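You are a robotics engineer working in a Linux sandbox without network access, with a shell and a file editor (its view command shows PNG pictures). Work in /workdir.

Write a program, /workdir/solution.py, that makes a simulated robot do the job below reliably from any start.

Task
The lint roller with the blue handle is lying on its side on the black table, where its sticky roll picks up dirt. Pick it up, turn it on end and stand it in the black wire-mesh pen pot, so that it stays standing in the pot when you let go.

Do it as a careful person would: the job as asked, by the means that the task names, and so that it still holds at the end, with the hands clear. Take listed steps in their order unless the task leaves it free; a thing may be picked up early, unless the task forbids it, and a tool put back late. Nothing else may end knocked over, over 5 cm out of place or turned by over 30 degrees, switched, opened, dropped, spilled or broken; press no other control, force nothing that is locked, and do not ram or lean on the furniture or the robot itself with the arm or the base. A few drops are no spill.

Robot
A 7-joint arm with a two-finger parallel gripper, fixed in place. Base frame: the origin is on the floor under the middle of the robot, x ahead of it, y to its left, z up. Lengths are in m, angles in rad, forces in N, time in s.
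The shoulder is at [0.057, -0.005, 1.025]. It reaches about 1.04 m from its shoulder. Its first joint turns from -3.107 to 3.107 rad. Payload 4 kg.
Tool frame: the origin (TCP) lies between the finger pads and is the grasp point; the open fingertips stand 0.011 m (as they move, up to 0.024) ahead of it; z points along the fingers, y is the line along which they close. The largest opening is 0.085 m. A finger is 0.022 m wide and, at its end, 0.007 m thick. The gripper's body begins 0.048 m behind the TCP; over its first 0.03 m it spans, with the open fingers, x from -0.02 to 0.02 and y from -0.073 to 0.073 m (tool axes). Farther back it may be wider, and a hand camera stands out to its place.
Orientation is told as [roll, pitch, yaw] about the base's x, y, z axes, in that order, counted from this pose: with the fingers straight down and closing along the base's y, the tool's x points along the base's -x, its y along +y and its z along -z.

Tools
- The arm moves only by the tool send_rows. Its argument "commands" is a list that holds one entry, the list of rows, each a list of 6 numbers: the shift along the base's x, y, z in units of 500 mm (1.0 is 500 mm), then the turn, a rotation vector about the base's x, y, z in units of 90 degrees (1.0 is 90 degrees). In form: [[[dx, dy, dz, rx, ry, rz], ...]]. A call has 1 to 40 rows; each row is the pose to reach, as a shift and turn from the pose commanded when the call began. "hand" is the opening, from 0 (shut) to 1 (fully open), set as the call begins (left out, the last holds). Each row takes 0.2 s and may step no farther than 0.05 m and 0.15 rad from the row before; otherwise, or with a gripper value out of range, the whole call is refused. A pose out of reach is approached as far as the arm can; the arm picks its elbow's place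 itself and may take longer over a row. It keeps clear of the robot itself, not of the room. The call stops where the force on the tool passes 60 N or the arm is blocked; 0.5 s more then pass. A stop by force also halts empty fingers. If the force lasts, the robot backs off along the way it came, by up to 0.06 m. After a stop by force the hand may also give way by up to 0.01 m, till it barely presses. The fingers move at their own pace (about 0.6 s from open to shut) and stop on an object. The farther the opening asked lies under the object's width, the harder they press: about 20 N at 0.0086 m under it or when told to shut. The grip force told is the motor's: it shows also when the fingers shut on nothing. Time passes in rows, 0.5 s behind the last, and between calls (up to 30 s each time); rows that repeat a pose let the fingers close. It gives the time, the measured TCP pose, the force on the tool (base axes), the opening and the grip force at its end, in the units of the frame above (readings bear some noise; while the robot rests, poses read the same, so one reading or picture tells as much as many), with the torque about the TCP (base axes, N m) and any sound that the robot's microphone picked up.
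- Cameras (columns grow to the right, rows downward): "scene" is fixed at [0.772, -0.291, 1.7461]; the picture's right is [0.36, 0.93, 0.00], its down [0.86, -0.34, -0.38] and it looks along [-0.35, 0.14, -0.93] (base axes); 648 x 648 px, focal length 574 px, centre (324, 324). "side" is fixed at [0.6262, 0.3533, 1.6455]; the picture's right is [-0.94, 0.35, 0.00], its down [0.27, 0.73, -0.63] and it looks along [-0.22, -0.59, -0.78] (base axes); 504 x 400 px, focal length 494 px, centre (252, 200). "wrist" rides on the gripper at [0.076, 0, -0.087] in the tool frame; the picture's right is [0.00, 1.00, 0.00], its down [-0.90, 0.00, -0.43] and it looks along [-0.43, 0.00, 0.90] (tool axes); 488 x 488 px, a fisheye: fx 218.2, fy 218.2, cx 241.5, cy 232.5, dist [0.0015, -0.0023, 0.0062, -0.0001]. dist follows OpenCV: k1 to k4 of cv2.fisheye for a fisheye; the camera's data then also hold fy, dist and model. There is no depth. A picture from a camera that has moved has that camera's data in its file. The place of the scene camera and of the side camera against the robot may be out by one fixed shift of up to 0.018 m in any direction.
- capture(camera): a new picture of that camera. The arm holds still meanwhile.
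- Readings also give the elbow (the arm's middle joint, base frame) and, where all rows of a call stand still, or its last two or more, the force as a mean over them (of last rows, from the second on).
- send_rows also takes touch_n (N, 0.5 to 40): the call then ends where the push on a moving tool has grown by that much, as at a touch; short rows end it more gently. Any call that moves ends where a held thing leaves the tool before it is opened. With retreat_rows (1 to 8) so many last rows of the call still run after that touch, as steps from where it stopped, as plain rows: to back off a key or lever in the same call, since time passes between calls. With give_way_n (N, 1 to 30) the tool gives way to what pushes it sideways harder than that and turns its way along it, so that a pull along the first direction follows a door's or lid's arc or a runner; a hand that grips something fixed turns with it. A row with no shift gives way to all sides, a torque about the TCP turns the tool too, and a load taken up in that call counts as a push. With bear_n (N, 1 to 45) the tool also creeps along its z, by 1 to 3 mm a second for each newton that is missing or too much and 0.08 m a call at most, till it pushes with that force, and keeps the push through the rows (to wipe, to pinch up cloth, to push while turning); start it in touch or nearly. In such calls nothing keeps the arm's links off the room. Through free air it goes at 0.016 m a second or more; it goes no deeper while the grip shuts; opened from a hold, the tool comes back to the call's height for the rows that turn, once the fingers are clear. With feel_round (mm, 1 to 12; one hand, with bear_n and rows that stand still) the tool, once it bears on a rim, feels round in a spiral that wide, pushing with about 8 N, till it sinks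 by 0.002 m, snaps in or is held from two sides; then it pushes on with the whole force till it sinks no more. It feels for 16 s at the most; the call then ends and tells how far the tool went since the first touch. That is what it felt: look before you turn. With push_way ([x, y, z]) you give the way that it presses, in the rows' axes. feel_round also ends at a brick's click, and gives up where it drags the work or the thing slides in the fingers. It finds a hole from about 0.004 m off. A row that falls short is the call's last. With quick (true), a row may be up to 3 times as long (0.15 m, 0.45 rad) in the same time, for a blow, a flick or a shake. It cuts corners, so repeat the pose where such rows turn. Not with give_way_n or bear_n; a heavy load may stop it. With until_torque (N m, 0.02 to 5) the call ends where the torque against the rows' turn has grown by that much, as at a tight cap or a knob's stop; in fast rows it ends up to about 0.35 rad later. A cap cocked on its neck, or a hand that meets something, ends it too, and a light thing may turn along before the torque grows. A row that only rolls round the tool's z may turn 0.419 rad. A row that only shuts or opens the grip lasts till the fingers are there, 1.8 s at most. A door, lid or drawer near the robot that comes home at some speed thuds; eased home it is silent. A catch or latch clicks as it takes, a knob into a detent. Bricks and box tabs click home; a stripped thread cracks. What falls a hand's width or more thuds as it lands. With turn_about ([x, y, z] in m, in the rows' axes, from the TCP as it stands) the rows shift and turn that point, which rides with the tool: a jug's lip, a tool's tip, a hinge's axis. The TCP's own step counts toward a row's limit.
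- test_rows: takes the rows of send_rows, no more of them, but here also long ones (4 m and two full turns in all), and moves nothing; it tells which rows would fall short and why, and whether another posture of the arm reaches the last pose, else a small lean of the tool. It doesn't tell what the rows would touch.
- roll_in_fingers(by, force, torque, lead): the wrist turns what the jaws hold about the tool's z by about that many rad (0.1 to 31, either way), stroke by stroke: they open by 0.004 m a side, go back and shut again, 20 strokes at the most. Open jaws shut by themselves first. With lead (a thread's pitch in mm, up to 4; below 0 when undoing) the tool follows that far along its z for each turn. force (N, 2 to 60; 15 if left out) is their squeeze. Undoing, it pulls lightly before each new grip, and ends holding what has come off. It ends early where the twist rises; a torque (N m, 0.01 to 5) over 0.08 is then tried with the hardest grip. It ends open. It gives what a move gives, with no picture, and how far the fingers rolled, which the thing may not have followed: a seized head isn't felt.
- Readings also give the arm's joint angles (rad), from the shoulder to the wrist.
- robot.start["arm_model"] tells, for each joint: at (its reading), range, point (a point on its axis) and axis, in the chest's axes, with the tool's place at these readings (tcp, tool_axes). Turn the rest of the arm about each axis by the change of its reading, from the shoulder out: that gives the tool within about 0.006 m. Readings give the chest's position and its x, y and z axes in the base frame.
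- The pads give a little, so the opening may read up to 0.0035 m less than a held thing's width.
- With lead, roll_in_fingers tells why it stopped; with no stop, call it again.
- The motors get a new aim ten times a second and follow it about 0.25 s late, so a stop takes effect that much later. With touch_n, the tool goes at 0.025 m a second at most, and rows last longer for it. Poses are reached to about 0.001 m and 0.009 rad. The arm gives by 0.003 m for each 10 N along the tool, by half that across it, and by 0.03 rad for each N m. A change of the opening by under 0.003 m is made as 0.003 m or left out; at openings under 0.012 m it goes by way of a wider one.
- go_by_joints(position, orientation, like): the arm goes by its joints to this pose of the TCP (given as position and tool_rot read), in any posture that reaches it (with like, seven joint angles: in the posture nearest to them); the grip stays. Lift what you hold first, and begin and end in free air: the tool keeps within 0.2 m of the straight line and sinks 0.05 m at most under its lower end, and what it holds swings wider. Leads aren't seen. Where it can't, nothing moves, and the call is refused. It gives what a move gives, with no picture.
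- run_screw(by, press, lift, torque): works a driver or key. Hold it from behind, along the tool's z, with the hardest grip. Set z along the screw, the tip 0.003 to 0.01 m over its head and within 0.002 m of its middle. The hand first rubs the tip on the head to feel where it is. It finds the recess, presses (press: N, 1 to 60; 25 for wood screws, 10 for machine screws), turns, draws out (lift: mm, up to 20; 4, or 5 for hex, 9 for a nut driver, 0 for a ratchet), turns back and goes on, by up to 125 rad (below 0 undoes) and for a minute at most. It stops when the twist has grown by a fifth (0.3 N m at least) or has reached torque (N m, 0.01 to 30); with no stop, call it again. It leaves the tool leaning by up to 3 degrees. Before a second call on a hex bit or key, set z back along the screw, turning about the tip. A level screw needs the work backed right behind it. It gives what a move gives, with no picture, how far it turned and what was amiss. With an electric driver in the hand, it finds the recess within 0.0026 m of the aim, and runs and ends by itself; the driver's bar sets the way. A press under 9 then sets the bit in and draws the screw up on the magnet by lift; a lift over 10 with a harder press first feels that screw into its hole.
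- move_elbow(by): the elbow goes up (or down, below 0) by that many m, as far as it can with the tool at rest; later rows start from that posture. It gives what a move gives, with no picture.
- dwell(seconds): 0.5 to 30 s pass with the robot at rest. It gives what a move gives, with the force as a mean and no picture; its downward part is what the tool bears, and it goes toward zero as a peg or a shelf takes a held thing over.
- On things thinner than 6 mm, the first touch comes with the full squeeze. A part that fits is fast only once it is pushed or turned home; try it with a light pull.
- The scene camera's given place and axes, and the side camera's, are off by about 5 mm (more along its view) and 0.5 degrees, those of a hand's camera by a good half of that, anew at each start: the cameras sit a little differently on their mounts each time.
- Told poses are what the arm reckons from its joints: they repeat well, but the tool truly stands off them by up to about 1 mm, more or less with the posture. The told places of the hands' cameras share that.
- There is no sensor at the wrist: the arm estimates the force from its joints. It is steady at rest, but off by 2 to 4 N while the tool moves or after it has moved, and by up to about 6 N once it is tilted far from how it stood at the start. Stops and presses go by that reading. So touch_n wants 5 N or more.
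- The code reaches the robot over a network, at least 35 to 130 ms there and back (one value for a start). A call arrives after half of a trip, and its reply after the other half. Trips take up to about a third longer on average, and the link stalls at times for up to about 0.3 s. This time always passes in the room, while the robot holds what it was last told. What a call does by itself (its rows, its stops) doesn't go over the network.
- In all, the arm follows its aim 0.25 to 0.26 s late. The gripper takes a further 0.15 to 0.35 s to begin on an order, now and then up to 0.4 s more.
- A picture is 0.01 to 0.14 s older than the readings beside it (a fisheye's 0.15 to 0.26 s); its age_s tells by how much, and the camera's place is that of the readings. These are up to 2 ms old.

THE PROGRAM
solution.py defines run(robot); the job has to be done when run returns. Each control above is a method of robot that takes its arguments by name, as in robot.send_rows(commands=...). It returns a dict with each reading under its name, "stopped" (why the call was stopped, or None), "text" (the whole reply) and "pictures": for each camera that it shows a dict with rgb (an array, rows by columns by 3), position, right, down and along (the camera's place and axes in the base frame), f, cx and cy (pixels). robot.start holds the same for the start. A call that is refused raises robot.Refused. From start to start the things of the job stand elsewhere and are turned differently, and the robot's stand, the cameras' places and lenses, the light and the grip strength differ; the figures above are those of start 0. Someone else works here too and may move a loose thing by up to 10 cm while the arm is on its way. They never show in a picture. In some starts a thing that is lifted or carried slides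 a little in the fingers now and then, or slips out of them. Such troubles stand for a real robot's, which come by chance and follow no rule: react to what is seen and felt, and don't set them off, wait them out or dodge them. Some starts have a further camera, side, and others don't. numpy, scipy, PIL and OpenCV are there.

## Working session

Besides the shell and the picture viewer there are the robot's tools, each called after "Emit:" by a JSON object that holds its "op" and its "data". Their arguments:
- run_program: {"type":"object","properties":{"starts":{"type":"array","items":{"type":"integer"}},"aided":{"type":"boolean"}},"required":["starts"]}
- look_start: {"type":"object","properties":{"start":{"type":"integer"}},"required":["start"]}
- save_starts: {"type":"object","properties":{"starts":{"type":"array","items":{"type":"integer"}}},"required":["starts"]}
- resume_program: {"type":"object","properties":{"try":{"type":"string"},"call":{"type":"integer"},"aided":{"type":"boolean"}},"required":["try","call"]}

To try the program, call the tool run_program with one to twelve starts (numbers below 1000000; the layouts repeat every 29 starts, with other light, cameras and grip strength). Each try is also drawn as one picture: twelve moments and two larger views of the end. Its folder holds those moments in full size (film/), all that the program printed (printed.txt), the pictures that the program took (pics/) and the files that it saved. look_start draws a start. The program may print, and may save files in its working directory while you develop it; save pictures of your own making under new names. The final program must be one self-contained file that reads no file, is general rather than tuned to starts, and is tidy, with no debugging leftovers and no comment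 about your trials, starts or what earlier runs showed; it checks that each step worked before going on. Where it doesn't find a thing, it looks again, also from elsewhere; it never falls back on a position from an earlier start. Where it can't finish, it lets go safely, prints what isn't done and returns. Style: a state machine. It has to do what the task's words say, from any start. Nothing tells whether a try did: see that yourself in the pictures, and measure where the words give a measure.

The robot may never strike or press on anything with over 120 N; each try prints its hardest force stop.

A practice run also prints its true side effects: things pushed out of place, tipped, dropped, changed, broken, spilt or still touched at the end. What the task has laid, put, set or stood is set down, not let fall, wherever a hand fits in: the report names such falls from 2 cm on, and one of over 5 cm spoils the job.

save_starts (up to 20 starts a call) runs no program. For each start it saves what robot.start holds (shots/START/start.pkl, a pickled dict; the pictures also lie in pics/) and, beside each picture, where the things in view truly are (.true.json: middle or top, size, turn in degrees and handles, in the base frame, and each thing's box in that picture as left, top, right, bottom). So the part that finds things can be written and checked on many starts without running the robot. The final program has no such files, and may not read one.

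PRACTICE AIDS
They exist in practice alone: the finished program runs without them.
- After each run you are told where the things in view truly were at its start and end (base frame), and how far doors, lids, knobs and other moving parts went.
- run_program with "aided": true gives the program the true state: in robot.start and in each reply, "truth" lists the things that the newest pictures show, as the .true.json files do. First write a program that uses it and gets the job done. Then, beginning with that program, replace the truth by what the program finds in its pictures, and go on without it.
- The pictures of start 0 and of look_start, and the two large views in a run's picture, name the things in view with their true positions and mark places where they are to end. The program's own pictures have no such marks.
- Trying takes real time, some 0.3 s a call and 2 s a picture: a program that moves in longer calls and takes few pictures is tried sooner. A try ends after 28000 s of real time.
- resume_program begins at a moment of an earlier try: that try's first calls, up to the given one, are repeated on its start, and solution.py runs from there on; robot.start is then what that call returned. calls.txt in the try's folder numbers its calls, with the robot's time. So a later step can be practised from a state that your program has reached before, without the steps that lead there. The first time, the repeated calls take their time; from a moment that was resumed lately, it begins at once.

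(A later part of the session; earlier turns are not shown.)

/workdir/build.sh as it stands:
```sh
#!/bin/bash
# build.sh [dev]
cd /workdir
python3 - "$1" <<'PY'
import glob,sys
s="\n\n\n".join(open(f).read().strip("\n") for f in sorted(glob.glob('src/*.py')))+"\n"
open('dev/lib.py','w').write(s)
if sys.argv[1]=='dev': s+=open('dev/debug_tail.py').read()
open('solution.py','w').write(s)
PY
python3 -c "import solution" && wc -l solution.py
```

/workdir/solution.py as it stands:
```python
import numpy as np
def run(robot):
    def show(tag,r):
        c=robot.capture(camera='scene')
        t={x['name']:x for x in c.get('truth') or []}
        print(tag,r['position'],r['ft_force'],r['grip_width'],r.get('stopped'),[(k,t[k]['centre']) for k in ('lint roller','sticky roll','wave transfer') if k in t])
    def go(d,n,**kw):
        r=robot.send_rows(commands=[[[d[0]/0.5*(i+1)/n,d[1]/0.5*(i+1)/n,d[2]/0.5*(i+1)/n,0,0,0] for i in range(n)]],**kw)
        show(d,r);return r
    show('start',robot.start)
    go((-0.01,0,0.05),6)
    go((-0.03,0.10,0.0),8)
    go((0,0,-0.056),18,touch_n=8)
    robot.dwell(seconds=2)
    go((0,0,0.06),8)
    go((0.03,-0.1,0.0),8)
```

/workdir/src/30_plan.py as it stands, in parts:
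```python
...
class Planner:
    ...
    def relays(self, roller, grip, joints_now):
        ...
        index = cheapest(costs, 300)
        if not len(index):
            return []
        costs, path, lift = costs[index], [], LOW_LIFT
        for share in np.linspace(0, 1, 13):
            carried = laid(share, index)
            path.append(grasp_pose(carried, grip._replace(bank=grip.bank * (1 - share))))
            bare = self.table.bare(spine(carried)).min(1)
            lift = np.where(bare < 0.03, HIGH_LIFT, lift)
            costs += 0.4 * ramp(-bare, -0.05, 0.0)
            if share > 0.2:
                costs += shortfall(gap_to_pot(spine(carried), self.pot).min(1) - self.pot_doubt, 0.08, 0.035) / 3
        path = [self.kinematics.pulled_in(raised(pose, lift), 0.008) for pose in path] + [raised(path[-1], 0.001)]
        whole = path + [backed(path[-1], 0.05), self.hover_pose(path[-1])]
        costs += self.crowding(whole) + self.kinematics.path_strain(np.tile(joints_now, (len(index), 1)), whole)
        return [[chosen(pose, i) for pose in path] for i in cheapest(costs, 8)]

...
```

View /workdir/v/c.png

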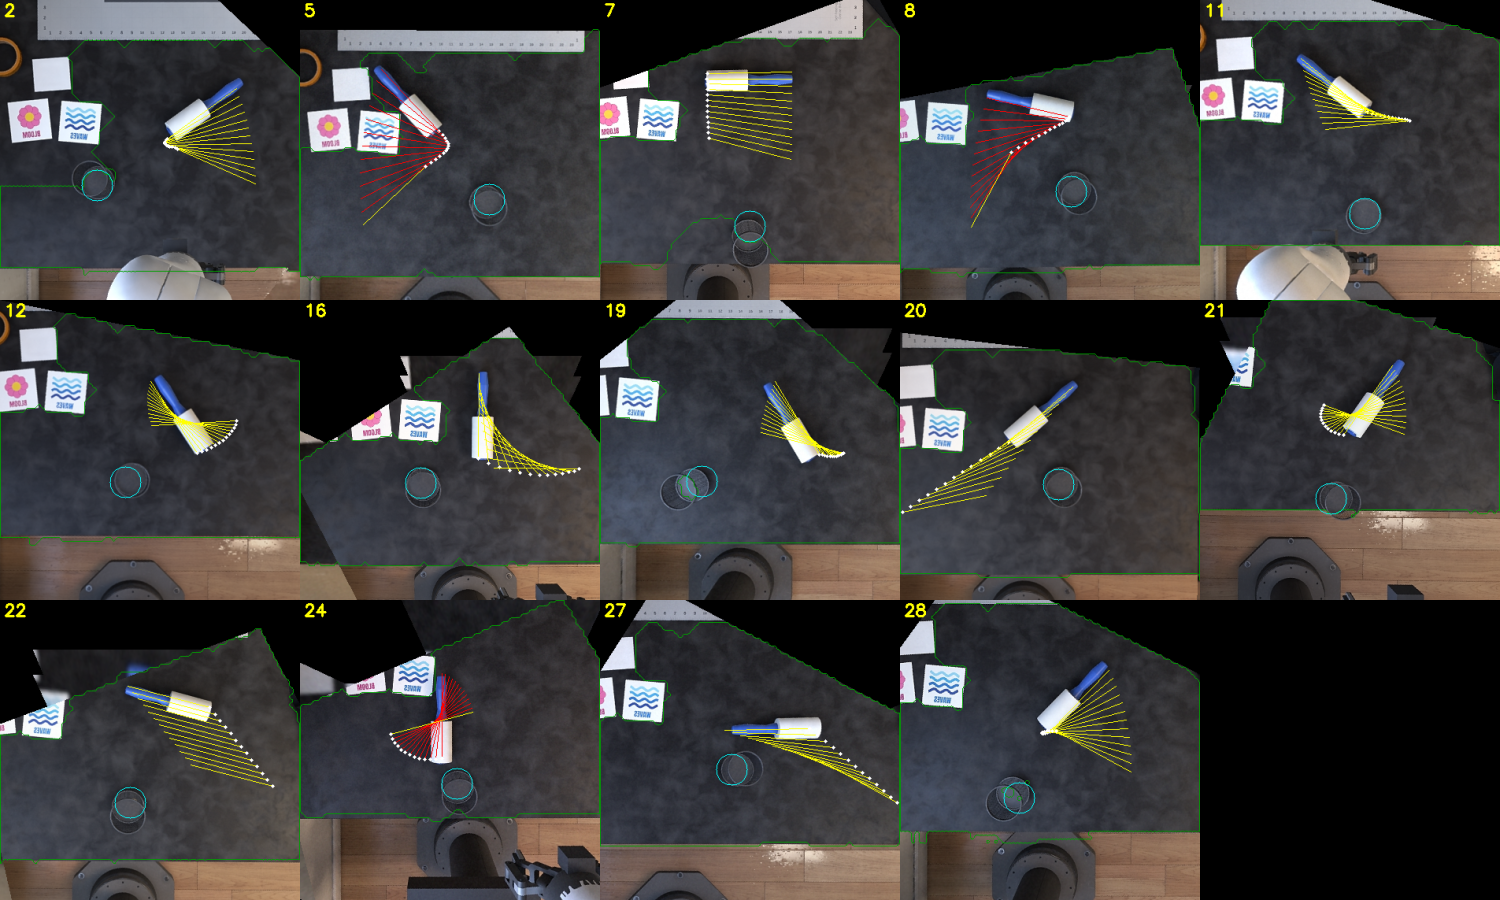

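```bash
cd /workdir && grep -B3 -A3 '^RELAY' runs/013_start5/trace.txt | cut -c1-130; sed -i 's/lift = np.where(bare < 0.03, HIGH_LIFT, lift)/lift = np.where(bare < 0.02, HIGH_LIFT, lift)/' src/30_plan.py; grep -n "bare < " src/30_plan.py
```

```text
   #17 send_rows 11 {'touch_n': 8} t 39.7 p [0.907 0.144 0.799] F [0.4, -1.1, 0.8] w 0.0416 0.1 q [ 0.26  1.36  0.06  0.34  0.22  
   #18 send_rows 5 {'hand': 0.0} t 41.9 p [0.907 0.144 0.799] F [-0.6, -1.1, 0.4] w 0.0224 20.2 q [ 0.26  1.37  0.06  0.34  0.22  
      find_held_roller station -23.1 lean -16.6 side 0.3 off -13.4 ERRfoot [-0.8 -0.4  3.7] ax 1.0
RELAY 
   #21 send_rows 26 {} t 48.5 p [0.714 0.102 0.808] F [1.6, 0.5, -0.6] w 0.0224 20.7 q [-0.08  1.21 -0.46  0.65  0.19  1.42 -1.24]
   #22 send_rows 8 {'touch_n': 6} t 50.5 p [0.715 0.102 0.8  ] F [-0.5, 1.3, 0.7] w 0.0224 20.6 q [-0.07  1.22 -0.46  0.65  0.19  
   #23 send_rows 5 {'hand': 0.49411764705882355} t 52.4 p [0.714 0.102 0.8  ] F [0.0, 1.4, -0.6] w 0.0423 0.0 q [-0.08  1.22 -0.46
292:            lift = np.where(bare < 0.02, HIGH_LIFT, lift)
```

Emit:
{"op": "resume_program", "data": {"try": "013_start5", "call": 19, "aided": true}}

```text
start 5: the program ran to its end; ended at 58 s after 12 calls; force stops 0; side effects: lint roller is still touched; picture: runs/023_start5/film.png
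truly, at the start (base frame, m): lint roller middle [0.894, 0.125, 0.786], turned -137.0 degrees; pen pot middle [0.641, -0.075, 0.809], turned -109.0 degrees
truly, at the end (base frame, m): lint roller middle [0.885, 0.124, 0.84], turned -138.0 degrees; pen pot middle [0.641, -0.075, 0.809], turned -109.0 degrees; sticky roll middle [0.845, 0.088, 0.84], turned to 3.5 degrees (shut 0.0, open 360.0); wave transfer middle [0.815, 0.195, 0.76], its own corners [[0.77, 0.249, 0.76], [0.761, 0.15, 0.76], [0.86, 0.14, 0.76], [0.87, 0.24, 0.76]], 100% lying open; blank fabric patch middle [0.935, 0.265, 0.761], its own corners [[0.892, 0.307, 0.761], [0.898, 0.217, 0.761], [0.978, 0.223, 0.761], [0.972, 0.313, 0.761]], 100% lying open; flower transfer middle [0.82, 0.32, 0.76], its own corners [[0.765, 0.364, 0.76], [0.776, 0.265, 0.76], [0.875, 0.276, 0.76], [0.864, 0.375, 0.76]], 100% lying open; heat tape roll middle [0.975, 0.385, 0.767], turned -90.0 degrees; blank photo plate middle [0.85, 0.47, 0.761], turned -87.0 degrees; craft mat middle [1.253, -0.012, 0.761], turned -90.0 degrees; blank square coaster middle [1.06, 0.5, 0.764], turned -77.0 degrees; blank square coaster middle [1.06, 0.5, 0.761], turned -86.0 degrees
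truly, parts that move: sticky roll turns from 0 (shut) to 360 (open) degrees: 0 at the start, 0 to 3.5 on the way, 3.5 at the end
start [0.9069, 0.1439, 0.799] [-0.5, -1.1, 0.3] 0.0224 None [('lint roller', [0.895, 0.124, 0.786]), ('sticky roll', [0.855, 0.088, 0.786]), ('wave transfer', [0.815, 0.195, 0.76])]
(-0.01, 0, 0.05) [0.8973, 0.1441, 0.8486] [1.0, -0.2, -0.7] 0.0224 None [('lint roller', [0.885, 0.124, 0.835]), ('sticky roll', [0.845, 0.088, 0.835]), ('wave transfer', [0.815, 0.195, 0.76])]
(-0.03, 0.1, 0.0) [0.8676, 0.2443, 0.8492] [0.6, -1.3, -0.9] 0.0224 None [('lint roller', [0.855, 0.224, 0.835]), ('sticky roll', [0.815, 0.188, 0.835]), ('wave transfer', [0.815, 0.195, 0.76])]
(0, 0, -0.056) [0.8682, 0.2445, 0.7988] [-1.6, -1.8, 3.7] 0.0224 None [('lint roller', [0.856, 0.225, 0.785]), ('sticky roll', [0.816, 0.189, 0.786]), ('wave transfer', [0.815, 0.195, 0.76])]
(0, 0, 0.06) [0.8671, 0.2438, 0.853] [-0.2, -0.6, -2.9] 0.0224 None [('lint roller', [0.855, 0.224, 0.84]), ('sticky roll', [0.815, 0.188, 0.841]), ('wave transfer', [0.815, 0.195, 0.76])]
(0.03, -0.1, 0.0) [0.8971, 0.144, 0.8528] [0.5, -0.1, -1.4] 0.0224 None [('lint roller', [0.885, 0.124, 0.84]), ('sticky roll', [0.845, 0.088, 0.84]), ('wave transfer', [0.815, 0.195, 0.76])]
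```

```bash
cd /workdir && ./build.sh dev && python3 -c "print([(n,n%29) for n in range(270,300)])"
```

```text
1506 solution.py
[(270, 9), (271, 10), (272, 11), (273, 12), (274, 13), (275, 14), (276, 15), (277, 16), (278, 17), (279, 18), (280, 19), (281, 20), (282, 21), (283, 22), (284, 23), (285, 24), (286, 25), (287, 26), (288, 27), (289, 28), (290, 0), (291, 1), (292, 2), (293, 3), (294, 4), (295, 5), (296, 6), (297, 7), (298, 8), (299, 9)]
```

Emit:
{"op": "run_program", "data": {"starts": [266,237,295,324,298,285,270,272,273,277,281,283]}}

```text
start 266: the program ran to its end; ended at 113 s after 57 calls; force stops 0; side effects: none; picture: runs/024_start266/film.png
truly, at the start (base frame, m): lint roller middle [0.894, 0.125, 0.786], turned -137.0 degrees; pen pot middle [0.641, -0.075, 0.809], turned -109.0 degrees; wave transfer middle [0.815, 0.195, 0.76], its own corners [[0.77, 0.249, 0.76], [0.761, 0.149, 0.76], [0.86, 0.141, 0.76], [0.869, 0.24, 0.76]], 100% lying open; sticky roll middle [0.855, 0.088, 0.786], turned to 0.0 degrees (shut 0.0, open 360.0)
truly, at the end (base frame, m): lint roller middle [0.641, -0.074, 0.872], turned 89.0 degrees; pen pot middle [0.641, -0.075, 0.809], turned -109.0 degrees; sticky roll middle [0.641, -0.074, 0.818], turned to 8.3 degrees (shut 0.0, open 360.0); wave transfer middle [0.815, 0.195, 0.76], its own corners [[0.77, 0.249, 0.76], [0.761, 0.149, 0.76], [0.86, 0.141, 0.76], [0.869, 0.24, 0.76]], 100% lying open
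truly, parts that move: sticky roll turns from 0 (shut) to 360 (open) degrees: 0 at the start, -0.2 to 8.4 on the way, 8.3 at the end
Done: the lint roller stands in the pen pot.
surv appr insp insp take rela lay_ appr insp take lift upen carr alig alig lowe seat rele veri t 112.8

start 237: the program ran to its end; ended at 164 s after 99 calls; force stops 0; side effects: none; picture: runs/024_start237/film.png
truly, at the start (base frame, m): lint roller middle [0.894, 0.125, 0.786], turned -137.0 degrees; pen pot middle [0.641, -0.075, 0.809], turned -109.0 degrees
truly, at the end (base frame, m): lint roller middle [0.641, -0.072, 0.872], turned 89.0 degrees; pen pot middle [0.641, -0.075, 0.809], turned -109.0 degrees; sticky roll middle [0.641, -0.072, 0.818], turned to 8.5 degrees (shut 0.0, open 360.0)
truly, parts that move: sticky roll turns from 0 (shut) to 360 (open) degrees: 0 at the start, -1.3 to 9.2 on the way, 8.5 at the end
Done: the lint roller stands in the pen pot.
surv appr insp insp take rela lay_ appr insp take lift upen reco surv appr insp take lift upen reco surv appr insp take lift upen carr alig alig lowe seat rele veri t 164.2

start 295: the program ran to its end; ended at 174 s after 99 calls; force stops 0; side effects: none; picture: runs/024_start295/film.png
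truly, at the start (base frame, m): lint roller middle [0.894, 0.125, 0.786], turned -137.0 degrees; pen pot middle [0.641, -0.075, 0.809], turned -109.0 degrees
truly, at the end (base frame, m): lint roller middle [0.64, -0.074, 0.872], turned 15.0 degrees; pen pot middle [0.641, -0.075, 0.809], turned -109.0 degrees; sticky roll middle [0.64, -0.074, 0.818], turned to 13.7 degrees (shut 0.0, open 360.0); wave transfer middle [0.815, 0.194, 0.76], its own corners [[0.77, 0.248, 0.76], [0.761, 0.149, 0.76], [0.86, 0.139, 0.76], [0.87, 0.239, 0.76]], 100% lying open; flower transfer middle [0.82, 0.32, 0.76], its own corners [[0.765, 0.364, 0.76], [0.776, 0.265, 0.76], [0.875, 0.275, 0.76], [0.865, 0.375, 0.76]], 100% lying open
truly, parts that move: sticky roll turns from 0 (shut) to 360 (open) degrees: 0 at the start, 0 to 17.8 on the way, 13.7 at the end
Done: the lint roller stands in the pen pot.
surv appr insp insp take rela reco surv appr insp take lift reco surv appr insp take lift upen reco surv appr insp appr insp take lift upen carr alig alig lowe seat rele veri t 173.7

start 324: the program ran to its end; ended at 117 s after 61 calls; force stops 0; side effects: none; picture: runs/024_start324/film.png
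truly, at the start (base frame, m): lint roller middle [0.894, 0.125, 0.786], turned -137.0 degrees; pen pot middle [0.641, -0.075, 0.809], turned -109.0 degrees
truly, at the end (base frame, m): lint roller middle [0.639, -0.074, 0.872], turned 76.0 degrees; pen pot middle [0.641, -0.075, 0.809], turned -109.0 degrees; sticky roll middle [0.639, -0.074, 0.818], turned to 9.4 degrees (shut 0.0, open 360.0); wave transfer middle [0.815, 0.195, 0.76], its own corners [[0.77, 0.249, 0.76], [0.761, 0.149, 0.76], [0.86, 0.141, 0.76], [0.869, 0.24, 0.76]], 100% lying open; flower transfer middle [0.82, 0.32, 0.76], its own corners [[0.765, 0.364, 0.76], [0.776, 0.265, 0.76], [0.875, 0.275, 0.76], [0.865, 0.375, 0.76]], 100% lying open
truly, parts that move: sticky roll turns from 0 (shut) to 360 (open) degrees: 0 at the start, -0.5 to 9.4 on the way, 9.4 at the end
Done: the lint roller stands in the pen pot.
surv appr insp insp appr insp take rela lay_ appr insp appr insp take lift upen carr alig alig lowe seat rele veri t 116.6

start 298: the program ran to its end; ended at 163 s after 111 calls; force stops 0; side effects: none; picture: runs/024_start298/film.png
truly, at the start (base frame, m): lint roller middle [0.865, -0.066, 0.786], turned -103.0 degrees; pen pot middle [0.65, -0.174, 0.809], turned -115.0 degrees
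truly, at the end (base frame, m): lint roller middle [0.648, -0.174, 0.872], turned 64.0 degrees; pen pot middle [0.65, -0.174, 0.809], turned -115.0 degrees; sticky roll middle [0.648, -0.174, 0.818], turned to 49.4 degrees (shut 0.0, open 360.0)
truly, parts that move: sticky roll turns from 0 (shut) to 360 (open) degrees: 0 at the start, 0 to 49.6 on the way, 49.4 at the end
Done: the lint roller stands in the pen pot.
surv appr insp insp take rela lay_ appr insp take lift upen reco surv appr insp take lift reco surv appr insp take lift reco surv appr insp take lift upen carr alig alig lowe seat rele veri t 162.7

start 285: the program ran to its end; ended at 101 s after 53 calls; force stops 0; side effects: none; picture: runs/024_start285/film.png
truly, at the start (base frame, m): lint roller middle [0.604, 0.125, 0.786], turned 180.0 degrees; pen pot middle [0.432, 0.086, 0.809], turned 104.0 degrees; sticky roll middle [0.55, 0.125, 0.786], turned to 0.0 degrees (shut 0.0, open 360.0)
truly, at the end (base frame, m): lint roller middle [0.431, 0.086, 0.872], turned -130.0 degrees; pen pot middle [0.432, 0.086, 0.809], turned 104.0 degrees; sticky roll middle [0.431, 0.086, 0.818], turned to 0.3 degrees (shut 0.0, open 360.0); wave transfer middle [0.715, 0.195, 0.76], its own corners [[0.67, 0.249, 0.76], [0.661, 0.149, 0.76], [0.76, 0.141, 0.76], [0.769, 0.24, 0.76]], 100% lying open; flower transfer middle [0.72, 0.32, 0.76], its own corners [[0.665, 0.364, 0.76], [0.676, 0.265, 0.76], [0.775, 0.275, 0.76], [0.765, 0.375, 0.76]], 100% lying open
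truly, parts that move: sticky roll turns from 0 (shut) to 360 (open) degrees: 0 at the start, 0 to 1.2 on the way, 0.3 at the end
Done: the lint roller stands in the pen pot.
surv appr insp insp take rela lay_ appr insp take lift upen carr alig alig lowe seat rele veri t 100.8

start 270: the program ran to its end; ended at 92 s after 67 calls; force stops 0; side effects: none; picture: runs/024_start270/film.png
truly, at the start (base frame, m): lint roller middle [0.755, -0.216, 0.786], turned 28.0 degrees; pen pot middle [0.543, -0.083, 0.809], turned -129.0 degrees
truly, at the end (base frame, m): lint roller middle [0.541, -0.086, 0.872], turned 71.0 degrees; pen pot middle [0.543, -0.083, 0.809], turned -129.0 degrees; sticky roll middle [0.541, -0.086, 0.818], turned to -3.1 degrees (shut 0.0, open 360.0); wave transfer middle [0.815, 0.145, 0.76], its own corners [[0.77, 0.199, 0.76], [0.761, 0.099, 0.76], [0.86, 0.091, 0.76], [0.869, 0.19, 0.76]], 100% lying open; flower transfer middle [0.82, 0.27, 0.76], its own corners [[0.765, 0.314, 0.76], [0.776, 0.215, 0.76], [0.875, 0.225, 0.76], [0.865, 0.325, 0.76]], 100% lying open
truly, parts that move: sticky roll turns from 0 (shut) to 360 (open) degrees: 0 at the start, -3.1 to 0 on the way, -3.1 at the end
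Done: the lint roller stands in the pen pot.
surv appr insp insp appr insp appr insp take lift upen reco surv appr insp take lift upen carr alig alig lowe seat rele veri t 92.1

start 272: the program ran to its end; ended at 131 s after 88 calls; force stops 0; side effects: none; picture: runs/024_start272/film.png
truly, at the start (base frame, m): lint roller middle [0.851, 0.014, 0.786], turned -129.0 degrees; pen pot middle [0.526, -0.065, 0.809], turned -150.0 degrees
truly, at the end (base frame, m): lint roller middle [0.526, -0.062, 0.872], turned -59.0 degrees; pen pot middle [0.526, -0.065, 0.809], turned -150.0 degrees; sticky roll middle [0.526, -0.062, 0.818], turned to 2.7 degrees (shut 0.0, open 360.0)
truly, parts that move: sticky roll turns from 0 (shut) to 360 (open) degrees: 0 at the start, 0 to 2.7 on the way, 2.7 at the end
Done: the lint roller stands in the pen pot.
surv appr insp insp appr insp take rela lay_ appr insp appr insp take lift upen reco surv appr insp take lift upen carr alig alig lowe alig lowe seat rele veri t 130.7

start 273: the program ran to its end; ended at 96 s after 60 calls; force stops 0; side effects: none; picture: runs/024_start273/film.png
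truly, at the start (base frame, m): lint roller middle [0.76, -0.093, 0.786], turned -147.0 degrees; pen pot middle [0.595, 0.03, 0.809], turned 169.0 degrees; sticky roll middle [0.715, -0.123, 0.786], turned to 0.0 degrees (shut 0.0, open 360.0)
truly, at the end (base frame, m): lint roller middle [0.595, 0.033, 0.872], turned -107.0 degrees; pen pot middle [0.595, 0.03, 0.809], turned 169.0 degrees; sticky roll middle [0.595, 0.033, 0.818], turned to -2.1 degrees (shut 0.0, open 360.0); wave transfer middle [0.815, 0.195, 0.76], its own corners [[0.77, 0.249, 0.76], [0.761, 0.149, 0.76], [0.86, 0.141, 0.76], [0.869, 0.24, 0.76]], 100% lying open
truly, parts that move: sticky roll turns from 0 (shut) to 360 (open) degrees: 0 at the start, -3.4 to 0 on the way, -2.1 at the end
Done: the lint roller stands in the pen pot.
surv appr insp insp appr insp take rela lay_ appr insp take lift upen carr alig alig lowe seat rele veri t 95.9

start 277: the program ran to its end; ended at 102 s after 59 calls; force stops 0; side effects: none; picture: runs/024_start277/film.png
truly, at the start (base frame, m): lint roller middle [0.776, 0.04, 0.786], turned 179.0 degrees; pen pot middle [0.605, 0.188, 0.809], turned 174.0 degrees; sticky roll middle [0.722, 0.041, 0.786], turned to 0.0 degrees (shut 0.0, open 360.0)
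truly, at the end (base frame, m): lint roller middle [0.603, 0.19, 0.872], turned 4.0 degrees; pen pot middle [0.605, 0.188, 0.809], turned 174.0 degrees; sticky roll middle [0.603, 0.19, 0.818], turned to 0.3 degrees (shut 0.0, open 360.0); wave transfer middle [0.765, 0.195, 0.76], its own corners [[0.72, 0.249, 0.76], [0.711, 0.149, 0.76], [0.81, 0.141, 0.76], [0.819, 0.24, 0.76]], 100% lying open; flower transfer middle [0.77, 0.32, 0.76], its own corners [[0.715, 0.364, 0.76], [0.726, 0.265, 0.76], [0.825, 0.275, 0.76], [0.815, 0.375, 0.76]], 100% lying open; blank fabric patch middle [0.885, 0.265, 0.761], its own corners [[0.842, 0.307, 0.761], [0.848, 0.217, 0.761], [0.928, 0.223, 0.761], [0.922, 0.312, 0.761]], 100% lying open
truly, parts that move: sticky roll turns from 0 (shut) to 360 (open) degrees: 0 at the start, -1.2 to 0.3 on the way, 0.3 at the end
Done: the lint roller stands in the pen pot.
surv appr insp insp take rela lay_ appr insp take lift upen carr alig alig lowe seat rele veri t 102.0

start 281: the program ran to its end; ended at 92 s after 61 calls; force stops 0; side effects: none; picture: runs/024_start281/film.png
truly, at the start (base frame, m): lint roller middle [0.859, -0.053, 0.786], turned 131.0 degrees; pen pot middle [0.681, -0.099, 0.809], turned 130.0 degrees
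truly, at the end (base frame, m): lint roller middle [0.68, -0.099, 0.872], turned -94.0 degrees; pen pot middle [0.681, -0.099, 0.809], turned 130.0 degrees; sticky roll middle [0.68, -0.099, 0.818], turned to -2.0 degrees (shut 0.0, open 360.0); wave transfer middle [0.815, 0.195, 0.76], its own corners [[0.77, 0.249, 0.76], [0.761, 0.149, 0.76], [0.86, 0.141, 0.76], [0.869, 0.24, 0.76]], 100% lying open
truly, parts that move: sticky roll turns from 0 (shut) to 360 (open) degrees: 0 at the start, -4 to 0 on the way, -2 at the end
Done: the lint roller stands in the pen pot.
surv appr insp insp appr insp take rela lay_ appr insp take lift upen carr alig alig lowe seat rele veri t 91.7

start 283: the program ran to its end; ended at 71 s after 38 calls; force stops 0; side effects: none; picture: runs/024_start283/film.png
truly, at the start (base frame, m): lint roller middle [0.859, -0.119, 0.786], turned -105.0 degrees; pen pot middle [0.591, -0.022, 0.809], turned 108.0 degrees
truly, at the end (base frame, m): lint roller middle [0.591, -0.019, 0.872], turned -118.0 degrees; pen pot middle [0.591, -0.022, 0.809], turned 108.0 degrees; sticky roll middle [0.591, -0.019, 0.818], turned to 2.1 degrees (shut 0.0, open 360.0)
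truly, parts that move: sticky roll turns from 0 (shut) to 360 (open) degrees: 0 at the start, 0 to 2.1 on the way, 2.1 at the end
Done: the lint roller stands in the pen pot.
surv appr insp insp take lift upen carr alig alig lowe seat rele veri t 70.5
```

```bash
cd /workdir && sed -n '/^CARRY/,$p' runs/024_start272/trace.txt | sed 's/ q \[[^]]*\]//' | cut -c1-170; grep -A3 '^LAY_DOWN' runs/024_start*/trace.txt | grep touch_n | sed 's/ q \[[^]]*\]//' | cut -c6-150
```

```text
CARRY 
   #68 send_rows 11 {} t 103.2 p [ 0.522 -0.064  1.023] F [0.7, -0.3, -0.4] w 0.0221 28.3  
ALIGN 
      find_held_roller station -32.3 lean 34.3 side -0.2 off -3.8
      find_pot wrist ok score 0.62 at [ 0.526 -0.063]
   #71 send_rows 3 {} t 105.1 p [ 0.527 -0.067  1.024] F [0.4, 0.2, -1.8] w 0.0221 28.8  
ALIGN 
      find_held_roller station -32.4 lean 34.2 side -0.2 off -3.5
      find_pot wrist ok score 0.64 at [ 0.526 -0.063]
LOWER 
   #74 send_rows 24 {'touch_n': 5} t 107.7 p [ 0.526 -0.066  1.001] F [1.6, 3.5, -1.8] w 0.0221 28.5 stopped in row 7: the force on the tool changed by as much as was ask
      find_held_roller station -32.5 lean 34.2 side -0.2 off -3.5
   #76 send_rows 5 {} t 109.8 p [ 0.526 -0.067  1.024] F [1.2, 0.7, -2.5] w 0.0221 29.0  
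ALIGN 
      find_held_roller station -32.5 lean 34.0 side -0.2 off -3.9
      find_pot wrist ok score 0.63 at [ 0.526 -0.063]
LOWER 
   #79 send_rows 24 {'touch_n': 5} t 115.9 p [ 0.527 -0.066  0.916] F [1.9, 0.3, -2.0] w 0.0221 28.6  
      find_held_roller station -32.7 lean 34.1 side -0.3 off -3.8
SEAT 
   #81 send_rows 5 {'touch_n': 5} t 118.0 p [ 0.527 -0.066  0.912] F [1.8, 1.0, -0.8] w 0.0221 28.9  
   #82 send_rows 17 {'touch_n': 5} t 121.3 p [ 0.526 -0.067  0.905] F [1.4, 1.1, -1.2] w 0.0221 28.9 stopped in row 14: the force on the tool changed by as much as was as
      find_held_roller station -32.4 lean 34.0 side -0.4 off -4.0
RELEASE 
   #84 send_rows 5 {'hand': 1.0} t 124.1 p [ 0.526 -0.067  0.905] F [1.3, 0.9, -1.6] w 0.0851 0.0  
   #85 send_rows 12 {} t 127.1 p [ 0.511 -0.157  0.966] F [-0.6, 2.1, -2.5] w 0.0851 0.0  
   #86 send_rows 7 {} t 129.1 p [ 0.511 -0.156  1.026] F [1.2, 0.3, -0.8] w 0.0851 0.1  
VERIFY 
   #87 dwell  {} t 130.7 p [ 0.511 -0.157  1.026] F [1.1, 0.2, -0.8] w 0.0851 0.1  
      find_potted_roller wrist [ 0.527 -0.053  0.869] [-0.013 -0.087 -0.996]
      find_pot wrist ok score 0.67 at [ 0.526 -0.062]
024_start237/trace.txt-   #18 send_rows 25 {'touch_n': 6} t 39.5 p [0.594 0.186 0.795] F [0.5, 2.2, -0.4] w 0.022 31.0 stopped in row 25: the for
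024_start266/trace.txt-   #19 send_rows 26 {'touch_n': 6} t 42.6 p [0.591 0.186 0.796] F [0.4, -3.2, -0.5] w 0.0224 33.7 stopped in row 26: the f
024_start272/trace.txt-   #22 send_rows 8 {'touch_n': 6} t 36.1 p [ 0.748 -0.046  0.793] F [1.2, -2.2, 0.3] w 0.0224 29.2 stopped in row 8: the f
024_start273/trace.txt-   #20 send_rows 8 {'touch_n': 6} t 38.4 p [ 0.742 -0.159  0.789] F [2.7, 0.1, 1.5] w 0.0221 33.0  
024_start277/trace.txt-   #18 send_rows 8 {'touch_n': 6} t 39.0 p [ 0.563 -0.08   0.791] F [0.3, -0.5, 0.6] w 0.0215 43.9  
024_start281/trace.txt-   #20 send_rows 8 {'touch_n': 6} t 35.6 p [0.678 0.168 0.795] F [-1.1, 0.5, 2.7] w 0.0218 40.7 stopped in row 8: the forc
024_start285/trace.txt-   #17 send_rows 8 {'touch_n': 6} t 38.5 p [0.59  0.126 0.789] F [-1.2, -0.1, 0.6] w 0.0216 22.8  
024_start298/trace.txt-   #18 send_rows 8 {'touch_n': 6} t 33.4 p [0.75  0.001 0.796] F [-0.7, -0.1, 1.4] w 0.0221 28.0 stopped in row 8: the for
024_start324/trace.txt-   #22 send_rows 25 {'touch_n': 6} t 54.0 p [0.632 0.184 0.798] F [-1.0, 1.8, 2.9] w 0.0215 38.9 stopped in row 25: the fo
```

Emit:
{"op": "run_program", "data": {"starts": [271,274,275,276,278,279,280,282,284,286,287,288]}}

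```text
start 271: the program ran to its end; ended at 65 s after 34 calls; force stops 0; side effects: none; picture: runs/025_start271/film.png
truly, at the start (base frame, m): lint roller middle [0.692, 0.11, 0.786], turned 139.0 degrees; pen pot middle [0.461, -0.099, 0.809], turned -38.0 degrees
truly, at the end (base frame, m): lint roller middle [0.461, -0.101, 0.872], turned 62.0 degrees; pen pot middle [0.461, -0.099, 0.809], turned -38.0 degrees; sticky roll middle [0.461, -0.101, 0.818], turned to -1.7 degrees (shut 0.0, open 360.0); wave transfer middle [0.765, 0.145, 0.76], its own corners [[0.72, 0.199, 0.76], [0.711, 0.099, 0.76], [0.81, 0.091, 0.76], [0.819, 0.19, 0.76]], 100% lying open
truly, parts that move: sticky roll turns from 0 (shut) to 360 (open) degrees: 0 at the start, -1.7 to 0 on the way, -1.7 at the end
Done: the lint roller stands in the pen pot.
surv appr insp insp take lift upen carr alig lowe seat rele veri t 65.1

start 274: the program ran to its end; ended at 68 s after 42 calls; force stops 0; side effects: none; picture: runs/025_start274/film.png
truly, at the start (base frame, m): lint roller middle [0.885, 0.154, 0.786], turned 42.0 degrees; pen pot middle [0.652, 0.118, 0.809], turned -28.0 degrees
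truly, at the end (base frame, m): lint roller middle [0.651, 0.119, 0.872], turned 130.0 degrees; pen pot middle [0.652, 0.118, 0.809], turned -28.0 degrees; sticky roll middle [0.651, 0.119, 0.818], turned to 0.5 degrees (shut 0.0, open 360.0); wave transfer middle [0.765, 0.195, 0.76], its own corners [[0.72, 0.249, 0.76], [0.711, 0.149, 0.76], [0.81, 0.141, 0.76], [0.819, 0.24, 0.76]], 100% lying open; flower transfer middle [0.77, 0.32, 0.76], its own corners [[0.715, 0.364, 0.76], [0.726, 0.265, 0.76], [0.825, 0.275, 0.76], [0.815, 0.375, 0.76]], 100% lying open; blank fabric patch middle [0.885, 0.265, 0.761], its own corners [[0.842, 0.307, 0.761], [0.848, 0.217, 0.761], [0.928, 0.223, 0.761], [0.922, 0.312, 0.761]], 100% lying open
truly, parts that move: sticky roll turns from 0 (shut) to 360 (open) degrees: 0 at the start, -1.8 to 0.5 on the way, 0.5 at the end
Done: the lint roller stands in the pen pot.
surv appr insp insp appr insp take lift upen carr alig lowe seat rele veri t 67.7

start 275: the program ran to its end; ended at 65 s after 37 calls; force stops 0; side effects: none; picture: runs/025_start275/film.png
truly, at the start (base frame, m): lint roller middle [0.762, -0.159, 0.786], turned 24.0 degrees; pen pot middle [0.449, -0.119, 0.809], turned 127.0 degrees
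truly, at the end (base frame, m): lint roller middle [0.448, -0.121, 0.872], turned -135.0 degrees; pen pot middle [0.449, -0.119, 0.809], turned 127.0 degrees; sticky roll middle [0.448, -0.121, 0.818], turned to 1.4 degrees (shut 0.0, open 360.0); wave transfer middle [0.715, 0.195, 0.76], its own corners [[0.67, 0.249, 0.76], [0.661, 0.149, 0.76], [0.76, 0.141, 0.76], [0.769, 0.24, 0.76]], 100% lying open
truly, parts that move: sticky roll turns from 0 (shut) to 360 (open) degrees: 0 at the start, 0 to 1.6 on the way, 1.4 at the end
Done: the lint roller stands in the pen pot.
surv appr insp insp take lift upen carr alig lowe seat rele veri t 65.3

start 276: the program ran to its end; ended at 66 s after 42 calls; force stops 0; side effects: none; picture: runs/025_start276/film.png
truly, at the start (base frame, m): lint roller middle [0.715, 0.214, 0.786], turned 75.0 degrees; pen pot middle [0.263, 0.228, 0.809], turned 70.0 degrees
truly, at the end (base frame, m): lint roller middle [0.26, 0.232, 0.872], turned -72.0 degrees; pen pot middle [0.263, 0.228, 0.809], turned 70.0 degrees; sticky roll middle [0.26, 0.232, 0.818], turned to -6.4 degrees (shut 0.0, open 360.0); wave transfer middle [0.565, 0.345, 0.76], its own corners [[0.52, 0.399, 0.76], [0.511, 0.299, 0.76], [0.611, 0.291, 0.76], [0.619, 0.39, 0.76]], 100% lying open
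truly, parts that move: sticky roll turns from 0 (shut) to 360 (open) degrees: 0 at the start, -6.4 to 0 on the way, -6.4 at the end
Done: the lint roller stands in the pen pot.
surv appr insp insp appr insp take lift upen carr alig alig lowe seat rele veri t 66.0

start 278: the program ran to its end; ended at 74 s after 36 calls; force stops 0; side effects: none; picture: runs/025_start278/film.png
truly, at the start (base frame, m): lint roller middle [0.687, -0.063, 0.786], turned -92.0 degrees; pen pot middle [0.478, -0.008, 0.809], turned 115.0 degrees
truly, at the end (base frame, m): lint roller middle [0.478, -0.005, 0.872], turned -128.0 degrees; pen pot middle [0.478, -0.008, 0.809], turned 115.0 degrees; sticky roll middle [0.478, -0.005, 0.818], turned to -0.6 degrees (shut 0.0, open 360.0)
truly, parts that move: sticky roll turns from 0 (shut) to 360 (open) degrees: 0 at the start, -0.7 to 0 on the way, -0.6 at the end
Done: the lint roller stands in the pen pot.
surv appr insp insp appr insp take lift upen carr alig lowe seat rele veri t 73.3

start 279: the program ran to its end; ended at 72 s after 40 calls; force stops 0; side effects: none; picture: runs/025_start279/film.png
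truly, at the start (base frame, m): lint roller middle [0.765, -0.158, 0.786], turned 73.0 degrees; pen pot middle [0.508, -0.029, 0.809], turned -173.0 degrees
truly, at the end (base frame, m): lint roller middle [0.507, -0.027, 0.872], turned -102.0 degrees; pen pot middle [0.508, -0.029, 0.809], turned -173.0 degrees; sticky roll middle [0.507, -0.027, 0.818], turned to -3.0 degrees (shut 0.0, open 360.0); wave transfer middle [0.815, 0.195, 0.76], its own corners [[0.77, 0.249, 0.76], [0.761, 0.15, 0.76], [0.86, 0.141, 0.76], [0.869, 0.24, 0.76]], 100% lying open
truly, parts that move: sticky roll turns from 0 (shut) to 360 (open) degrees: 0 at the start, -3 to 0 on the way, -3 at the end
Done: the lint roller stands in the pen pot.
surv appr insp insp appr insp take lift upen carr alig alig lowe seat rele veri t 71.8

start 280: the program ran to its end; ended at 87 s after 55 calls; force stops 0; side effects: none; picture: runs/025_start280/film.png
truly, at the start (base frame, m): lint roller middle [0.712, -0.289, 0.786], turned -149.0 degrees; pen pot middle [0.551, -0.047, 0.809], turned 25.0 degrees
truly, at the end (base frame, m): lint roller middle [0.551, -0.047, 0.872], turned -131.0 degrees; pen pot middle [0.551, -0.047, 0.809], turned 25.0 degrees; sticky roll middle [0.551, -0.047, 0.818], turned to 4.1 degrees (shut 0.0, open 360.0); wave transfer middle [0.765, 0.095, 0.76], its own corners [[0.72, 0.149, 0.76], [0.711, 0.049, 0.76], [0.81, 0.041, 0.76], [0.819, 0.14, 0.76]], 100% lying open
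truly, parts that move: sticky roll turns from 0 (shut) to 360 (open) degrees: 0 at the start, 0 to 4.1 on the way, 4.1 at the end
Done: the lint roller stands in the pen pot.
surv appr insp insp appr insp take rela lay_ appr insp take lift upen carr alig lowe seat rele veri t 87.1

start 282: the program ran to its end; ended at 108 s after 59 calls; force stops 0; side effects: none; picture: runs/025_start282/film.png
truly, at the start (base frame, m): lint roller middle [0.733, -0.159, 0.786], turned 145.0 degrees; pen pot middle [0.483, -0.066, 0.809], turned -92.0 degrees; sticky roll middle [0.689, -0.128, 0.786], turned to 0.0 degrees (shut 0.0, open 360.0)
truly, at the end (base frame, m): lint roller middle [0.483, -0.069, 0.872], turned 58.0 degrees; pen pot middle [0.483, -0.066, 0.809], turned -92.0 degrees; sticky roll middle [0.483, -0.069, 0.818], turned to -1.5 degrees (shut 0.0, open 360.0); wave transfer middle [0.815, 0.195, 0.76], its own corners [[0.77, 0.249, 0.76], [0.761, 0.149, 0.76], [0.86, 0.141, 0.76], [0.869, 0.24, 0.76]], 100% lying open
truly, parts that move: sticky roll turns from 0 (shut) to 360 (open) degrees: 0 at the start, -1.5 to 0 on the way, -1.5 at the end
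Done: the lint roller stands in the pen pot.
surv appr insp insp take rela lay_ appr insp take lift upen carr alig alig lowe alig lowe seat rele veri t 108.2

start 284: the program ran to its end; ended at 144 s after 87 calls; force stops 0; side effects: none; picture: runs/025_start284/film.png
truly, at the start (base frame, m): lint roller middle [0.774, -0.059, 0.786], turned 18.0 degrees; pen pot middle [0.702, 0.212, 0.809], turned 95.0 degrees
truly, at the end (base frame, m): lint roller middle [0.703, 0.215, 0.872], turned -170.0 degrees; pen pot middle [0.702, 0.212, 0.809], turned 95.0 degrees; sticky roll middle [0.703, 0.215, 0.818], turned to 14.7 degrees (shut 0.0, open 360.0); wave transfer middle [0.815, 0.195, 0.76], its own corners [[0.77, 0.249, 0.76], [0.761, 0.149, 0.76], [0.86, 0.141, 0.76], [0.869, 0.24, 0.76]], 100% lying open; flower transfer middle [0.82, 0.32, 0.76], its own corners [[0.765, 0.364, 0.76], [0.776, 0.265, 0.76], [0.875, 0.275, 0.76], [0.865, 0.375, 0.76]], 100% lying open; blank fabric patch middle [0.935, 0.265, 0.761], its own corners [[0.892, 0.307, 0.761], [0.898, 0.217, 0.761], [0.978, 0.223, 0.761], [0.972, 0.312, 0.761]], 100% lying open
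truly, parts that move: sticky roll turns from 0 (shut) to 360 (open) degrees: 0 at the start, -4.1 to 16 on the way, 14.7 at the end
Done: the lint roller stands in the pen pot.
surv appr insp insp appr insp take lift upen reco surv appr insp take lift upen reco surv appr insp take lift upen carr alig carr alig alig lowe seat rele veri t 144.1

start 286: the program ran to its end; ended at 70 s after 37 calls; force stops 0; side effects: none; picture: runs/025_start286/film.png
truly, at the start (base frame, m): lint roller middle [0.739, 0.043, 0.786], turned 97.0 degrees; pen pot middle [0.51, 0.135, 0.809], turned -152.0 degrees
truly, at the end (base frame, m): lint roller middle [0.509, 0.136, 0.872], turned 38.0 degrees; pen pot middle [0.51, 0.135, 0.809], turned -152.0 degrees; sticky roll middle [0.509, 0.136, 0.818], turned to -6.9 degrees (shut 0.0, open 360.0); wave transfer middle [0.765, 0.145, 0.76], its own corners [[0.72, 0.199, 0.76], [0.711, 0.1, 0.76], [0.81, 0.091, 0.76], [0.819, 0.19, 0.76]], 100% lying open; flower transfer middle [0.77, 0.27, 0.76], its own corners [[0.715, 0.314, 0.76], [0.726, 0.215, 0.76], [0.825, 0.226, 0.76], [0.814, 0.325, 0.76]], 100% lying open
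truly, parts that move: sticky roll turns from 0 (shut) to 360 (open) degrees: 0 at the start, -6.9 to 0 on the way, -6.9 at the end
Done: the lint roller stands in the pen pot.
surv appr insp insp take lift upen carr alig alig lowe seat rele veri t 69.8

start 287: the program ran to its end; ended at 71 s after 38 calls; force stops 0; side effects: none; picture: runs/025_start287/film.png
truly, at the start (base frame, m): lint roller middle [0.794, 0.065, 0.786], turned 3.0 degrees; pen pot middle [0.58, -0.113, 0.809], turned -15.0 degrees
truly, at the end (base frame, m): lint roller middle [0.579, -0.112, 0.872], turned 73.0 degrees; pen pot middle [0.58, -0.113, 0.809], turned -15.0 degrees; sticky roll middle [0.579, -0.112, 0.818], turned to -0.7 degrees (shut 0.0, open 360.0)
truly, parts that move: sticky roll turns from 0 (shut) to 360 (open) degrees: 0 at the start, -0.7 to 1 on the way, -0.7 at the end
Done: the lint roller stands in the pen pot.
surv appr insp insp take lift upen carr alig lowe seat rele veri t 70.9

start 288: the program ran to its end; ended at 103 s after 61 calls; force stops 0; side effects: none; picture: runs/025_start288/film.png
truly, at the start (base frame, m): lint roller middle [0.74, -0.182, 0.786], turned -89.0 degrees; pen pot middle [0.639, -0.092, 0.809], turned -167.0 degrees
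truly, at the end (base frame, m): lint roller middle [0.639, -0.093, 0.872], turned 8.0 degrees; pen pot middle [0.639, -0.092, 0.809], turned -167.0 degrees; sticky roll middle [0.639, -0.093, 0.818], turned to 3.7 degrees (shut 0.0, open 360.0)
truly, parts that move: sticky roll turns from 0 (shut) to 360 (open) degrees: 0 at the start, 0 to 4.5 on the way, 3.7 at the end
Done: the lint roller stands in the pen pot.
surv appr sear surv appr insp insp take rela lay_ appr insp take lift upen carr alig alig lowe seat rele veri t 102.9
```

```bash
cd /workdir && sed -n '1,22p' runs/025_start288/trace.txt | cut -c1-200; echo; grep -A3 '^LOWER' runs/025_start282/trace.txt | sed 's/ q \[[^]]*\]//' | cut -c1-140; echo; sed -n '/^CARRY/,/^LOWER/p' runs/025_start284/trace.txt | sed 's/ q \[[^]]*\]//' | cut -c1-160
```

```text
SURVEY 
      find_resting_roller scene [ 0.731 -0.179  0.786] [ 0.022 -1.     0.   ]
      find_pot scene ok score 0.88 at [ 0.629 -0.087]
      find_pot wrist None score 0.22 at [0.587 0.03 ]
      find_resting_roller wrist None
APPROACH 
SEARCH 
   #1 go_by_joints  {} t 8.5 p [ 0.543 -0.16   1.063] F [0.2, 1.0, 1.8] w 0.0851 0.1 q [-0.67  0.35 -0.    1.55 -0.65  1.18  1.61]  
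SURVEY 
      find_resting_roller scene [ 0.731 -0.179  0.786] [ 0.022 -1.     0.   ]
      find_pot scene ok score 0.88 at [ 0.629 -0.087]
      find_pot wrist ok score 0.71 at [ 0.642 -0.088]
      find_resting_roller wrist [ 0.742 -0.178  0.786] [ 0.031 -1.     0.   ]
APPROACH 
   #5 go_by_joints  {} t 13.2 p [ 0.712 -0.17   0.978] F [-0.8, 0.8, 0.9] w 0.0851 0.0 q [-0.38  1.04  0.01  0.4  -0.28  1.72  1.96]  
INSPECT 
      find_resting_roller wrist [ 0.739 -0.177  0.786] [ 0.031 -1.     0.   ]
   #8 send_rows 22 {} t 18.4 p [ 0.711 -0.169  0.977] F [-0.3, 0.4, 0.7] w 0.0851 0.0 q [-0.35  1.03  0.16  0.43 -0.41  1.71  0.49]  
      mount_error [ -1.7  -0.2 -10.3]
      find_pot wrist ok score 0.48 at [ 0.642 -0.089]
   #10 send_rows 22 {} t 23.5 p [ 0.712 -0.17   0.978] F [-0.4, 1.3, 0.3] w 0.0851 0.0 q [-0.39  1.04 -0.03  0.41 -0.25  1.71  1.96]  
INSPECT 

LOWER 
   #45 send_rows 24 {'touch_n': 5} t 84.3 p [ 0.484 -0.067  0.94 ] F [1.6, 2.0, 2.4] w 0.0221 21.4 stopped in row 21: the force on the tool 
      find_held_roller station -31.6 lean 34.8 side 0.3 off -2.4
   #47 send_rows 11 {} t 87.5 p [ 0.484 -0.067  1.022] F [1.9, 3.5, 3.4] w 0.0221 21.9  
--
LOWER 
   #50 send_rows 24 {'touch_n': 5} t 93.4 p [ 0.485 -0.066  0.916] F [2.3, 4.6, 2.7] w 0.0221 21.5  
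      find_held_roller station -31.8 lean 34.6 side 0.3 off -2.9
SEAT 

CARRY 
   #67 send_rows 16 {} t 115.9 p [0.702 0.215 1.026] F [1.5, 0.2, -2.4] w 0.0221 20.6  
ALIGN 
      find_held_roller station -34.6 lean 35.2 side 0.0 off -6.3
      find_pot wrist None score 0.23 at [0.769 0.151]
      find_pot scene ok score 0.50 at [0.719 0.205]
CARRY 
   #71 send_rows 8 {} t 119.2 p [0.613 0.191 1.026] F [1.9, 0.1, -2.5] w 0.0221 20.7  
ALIGN 
      find_held_roller station -34.9 lean 34.7 side -0.1 off -7.0
      find_pot wrist ok score 0.50 at [0.704 0.215]
   #74 send_rows 9 {} t 122.5 p [0.702 0.208 1.025] F [2.3, 0.8, -1.6] w 0.0221 20.9  
ALIGN 
      find_held_roller station -34.3 lean 34.3 side -0.2 off -8.0
      find_pot wrist None score 0.34 at [0.807 0.329]
      find_pot scene ok score 0.63 at [0.719 0.205]
LOWER 
```

```bash
cd /workdir && python3 - <<'E'
import glob,re,collections
C=collections.Counter();N=collections.Counter();ex=collections.defaultdict(list)
for f in sorted(glob.glob('runs/*/trace.txt')):
    if int(f.split('/')[1][:3])<9: continue
    st=[l.split()[0] for l in open(f) if l.strip() and not l.startswith(' ')]
    for a,b in zip(st,st[1:]):
        N[a]+=1
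        if b in('RECOVER','SET_DOWN'): C[a,b]+=1; ex[a].append(f.split('/')[1])
print(C);print(N)
for k in ex:
    if k not in('LIFT','UPEND','RELAY'): print(k,ex[k])
E
cat dev/drops.py | head -40
```

```text
Counter({('CARRY', 'RECOVER'): 23, ('UPEND', 'RECOVER'): 18, ('LIFT', 'RECOVER'): 15, ('RELAY', 'RECOVER'): 6, ('UPEND', 'SET_DOWN'): 6, ('SET_DOWN', 'RECOVER'): 6})
Counter({'INSPECT': 461, 'APPROACH': 329, 'ALIGN': 263, 'TAKE': 260, 'SURVEY': 199, 'LIFT': 187, 'CARRY': 176, 'LOWER': 125, 'RELEASE': 121, 'SEAT': 117, 'RECOVER': 68, 'UPEND': 66, 'RELAY': 60, 'EVENT': 24, 'LAY_DOWN': 12, 'SET_DOWN': 6, 'SEARCH': 5, 'VERIFY': 4})
CARRY ['009_start203', '009_start205', '010_start219', '010_start221', '010_start222', '011_start9', '012_start203', '012_start203', '012_start203', '012_start203', '012_start203', '012_start203', '012_start219', '013_start0', '013_start0', '013_start12', '013_start3', '013_start6', '014_start237', '016_start240', '016_start246', '016_start247', '016_start248']
SET_DOWN ['019_start1', '019_start14', '019_start17', '019_start18', '019_start4', '019_start9']
import glob,re,collections
rows=[]
for f in sorted(glob.glob('runs/*/trace.txt')):
    run,st=re.match(r'runs/(\d+)_start(\d+)',f).groups()
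    L=open(f).read().split('\n'); state=None; drops=[]; rowsheld=0; forces=[]; slides=[]
    last=None
    for l in L:
        m=re.match(r'^([A-Z_]+) ',l)
        if m: state=m.group(1)
        m=re.search(r'send_rows (\d+) .* w ([\d.]+) ([\d.]+) q',l)
        if m:
            n,w,g=int(m.group(1)),float(m.group(2)),float(m.group(3))
            if 'left the tool' in l:
                r=re.search(r'in row (\d+)',l); k=int(r.group(1)) if r else n
                drops.append('%s:%d/%d'%(state[:4],k,n)); rowsheld+=k
            elif 0.016<w<0.034 and g>10:
                forces.append(g)
                if "'hand'" not in l and 'touch' not in l: rowsheld+=n
    if forces: rows.append((int(st)%29,int(st),run,rowsheld,sum(forces)/len(forces),drops))
for r in sorted(rows):
    if r[5] or sum(1 for x in rows if x[1]==r[1])>1: print('L%d s%d run%s rows %d F %.1f'%r[:5],' '.join(r[5]))
print(len(rows))
by=collections.defaultdict(lambda:[0,0,0])
for r in rows: by[r[2]][0]+=1; by[r[2]][1]+=r[3]; by[r[2]][2]+=len(r[5])
print(dict(by))
```

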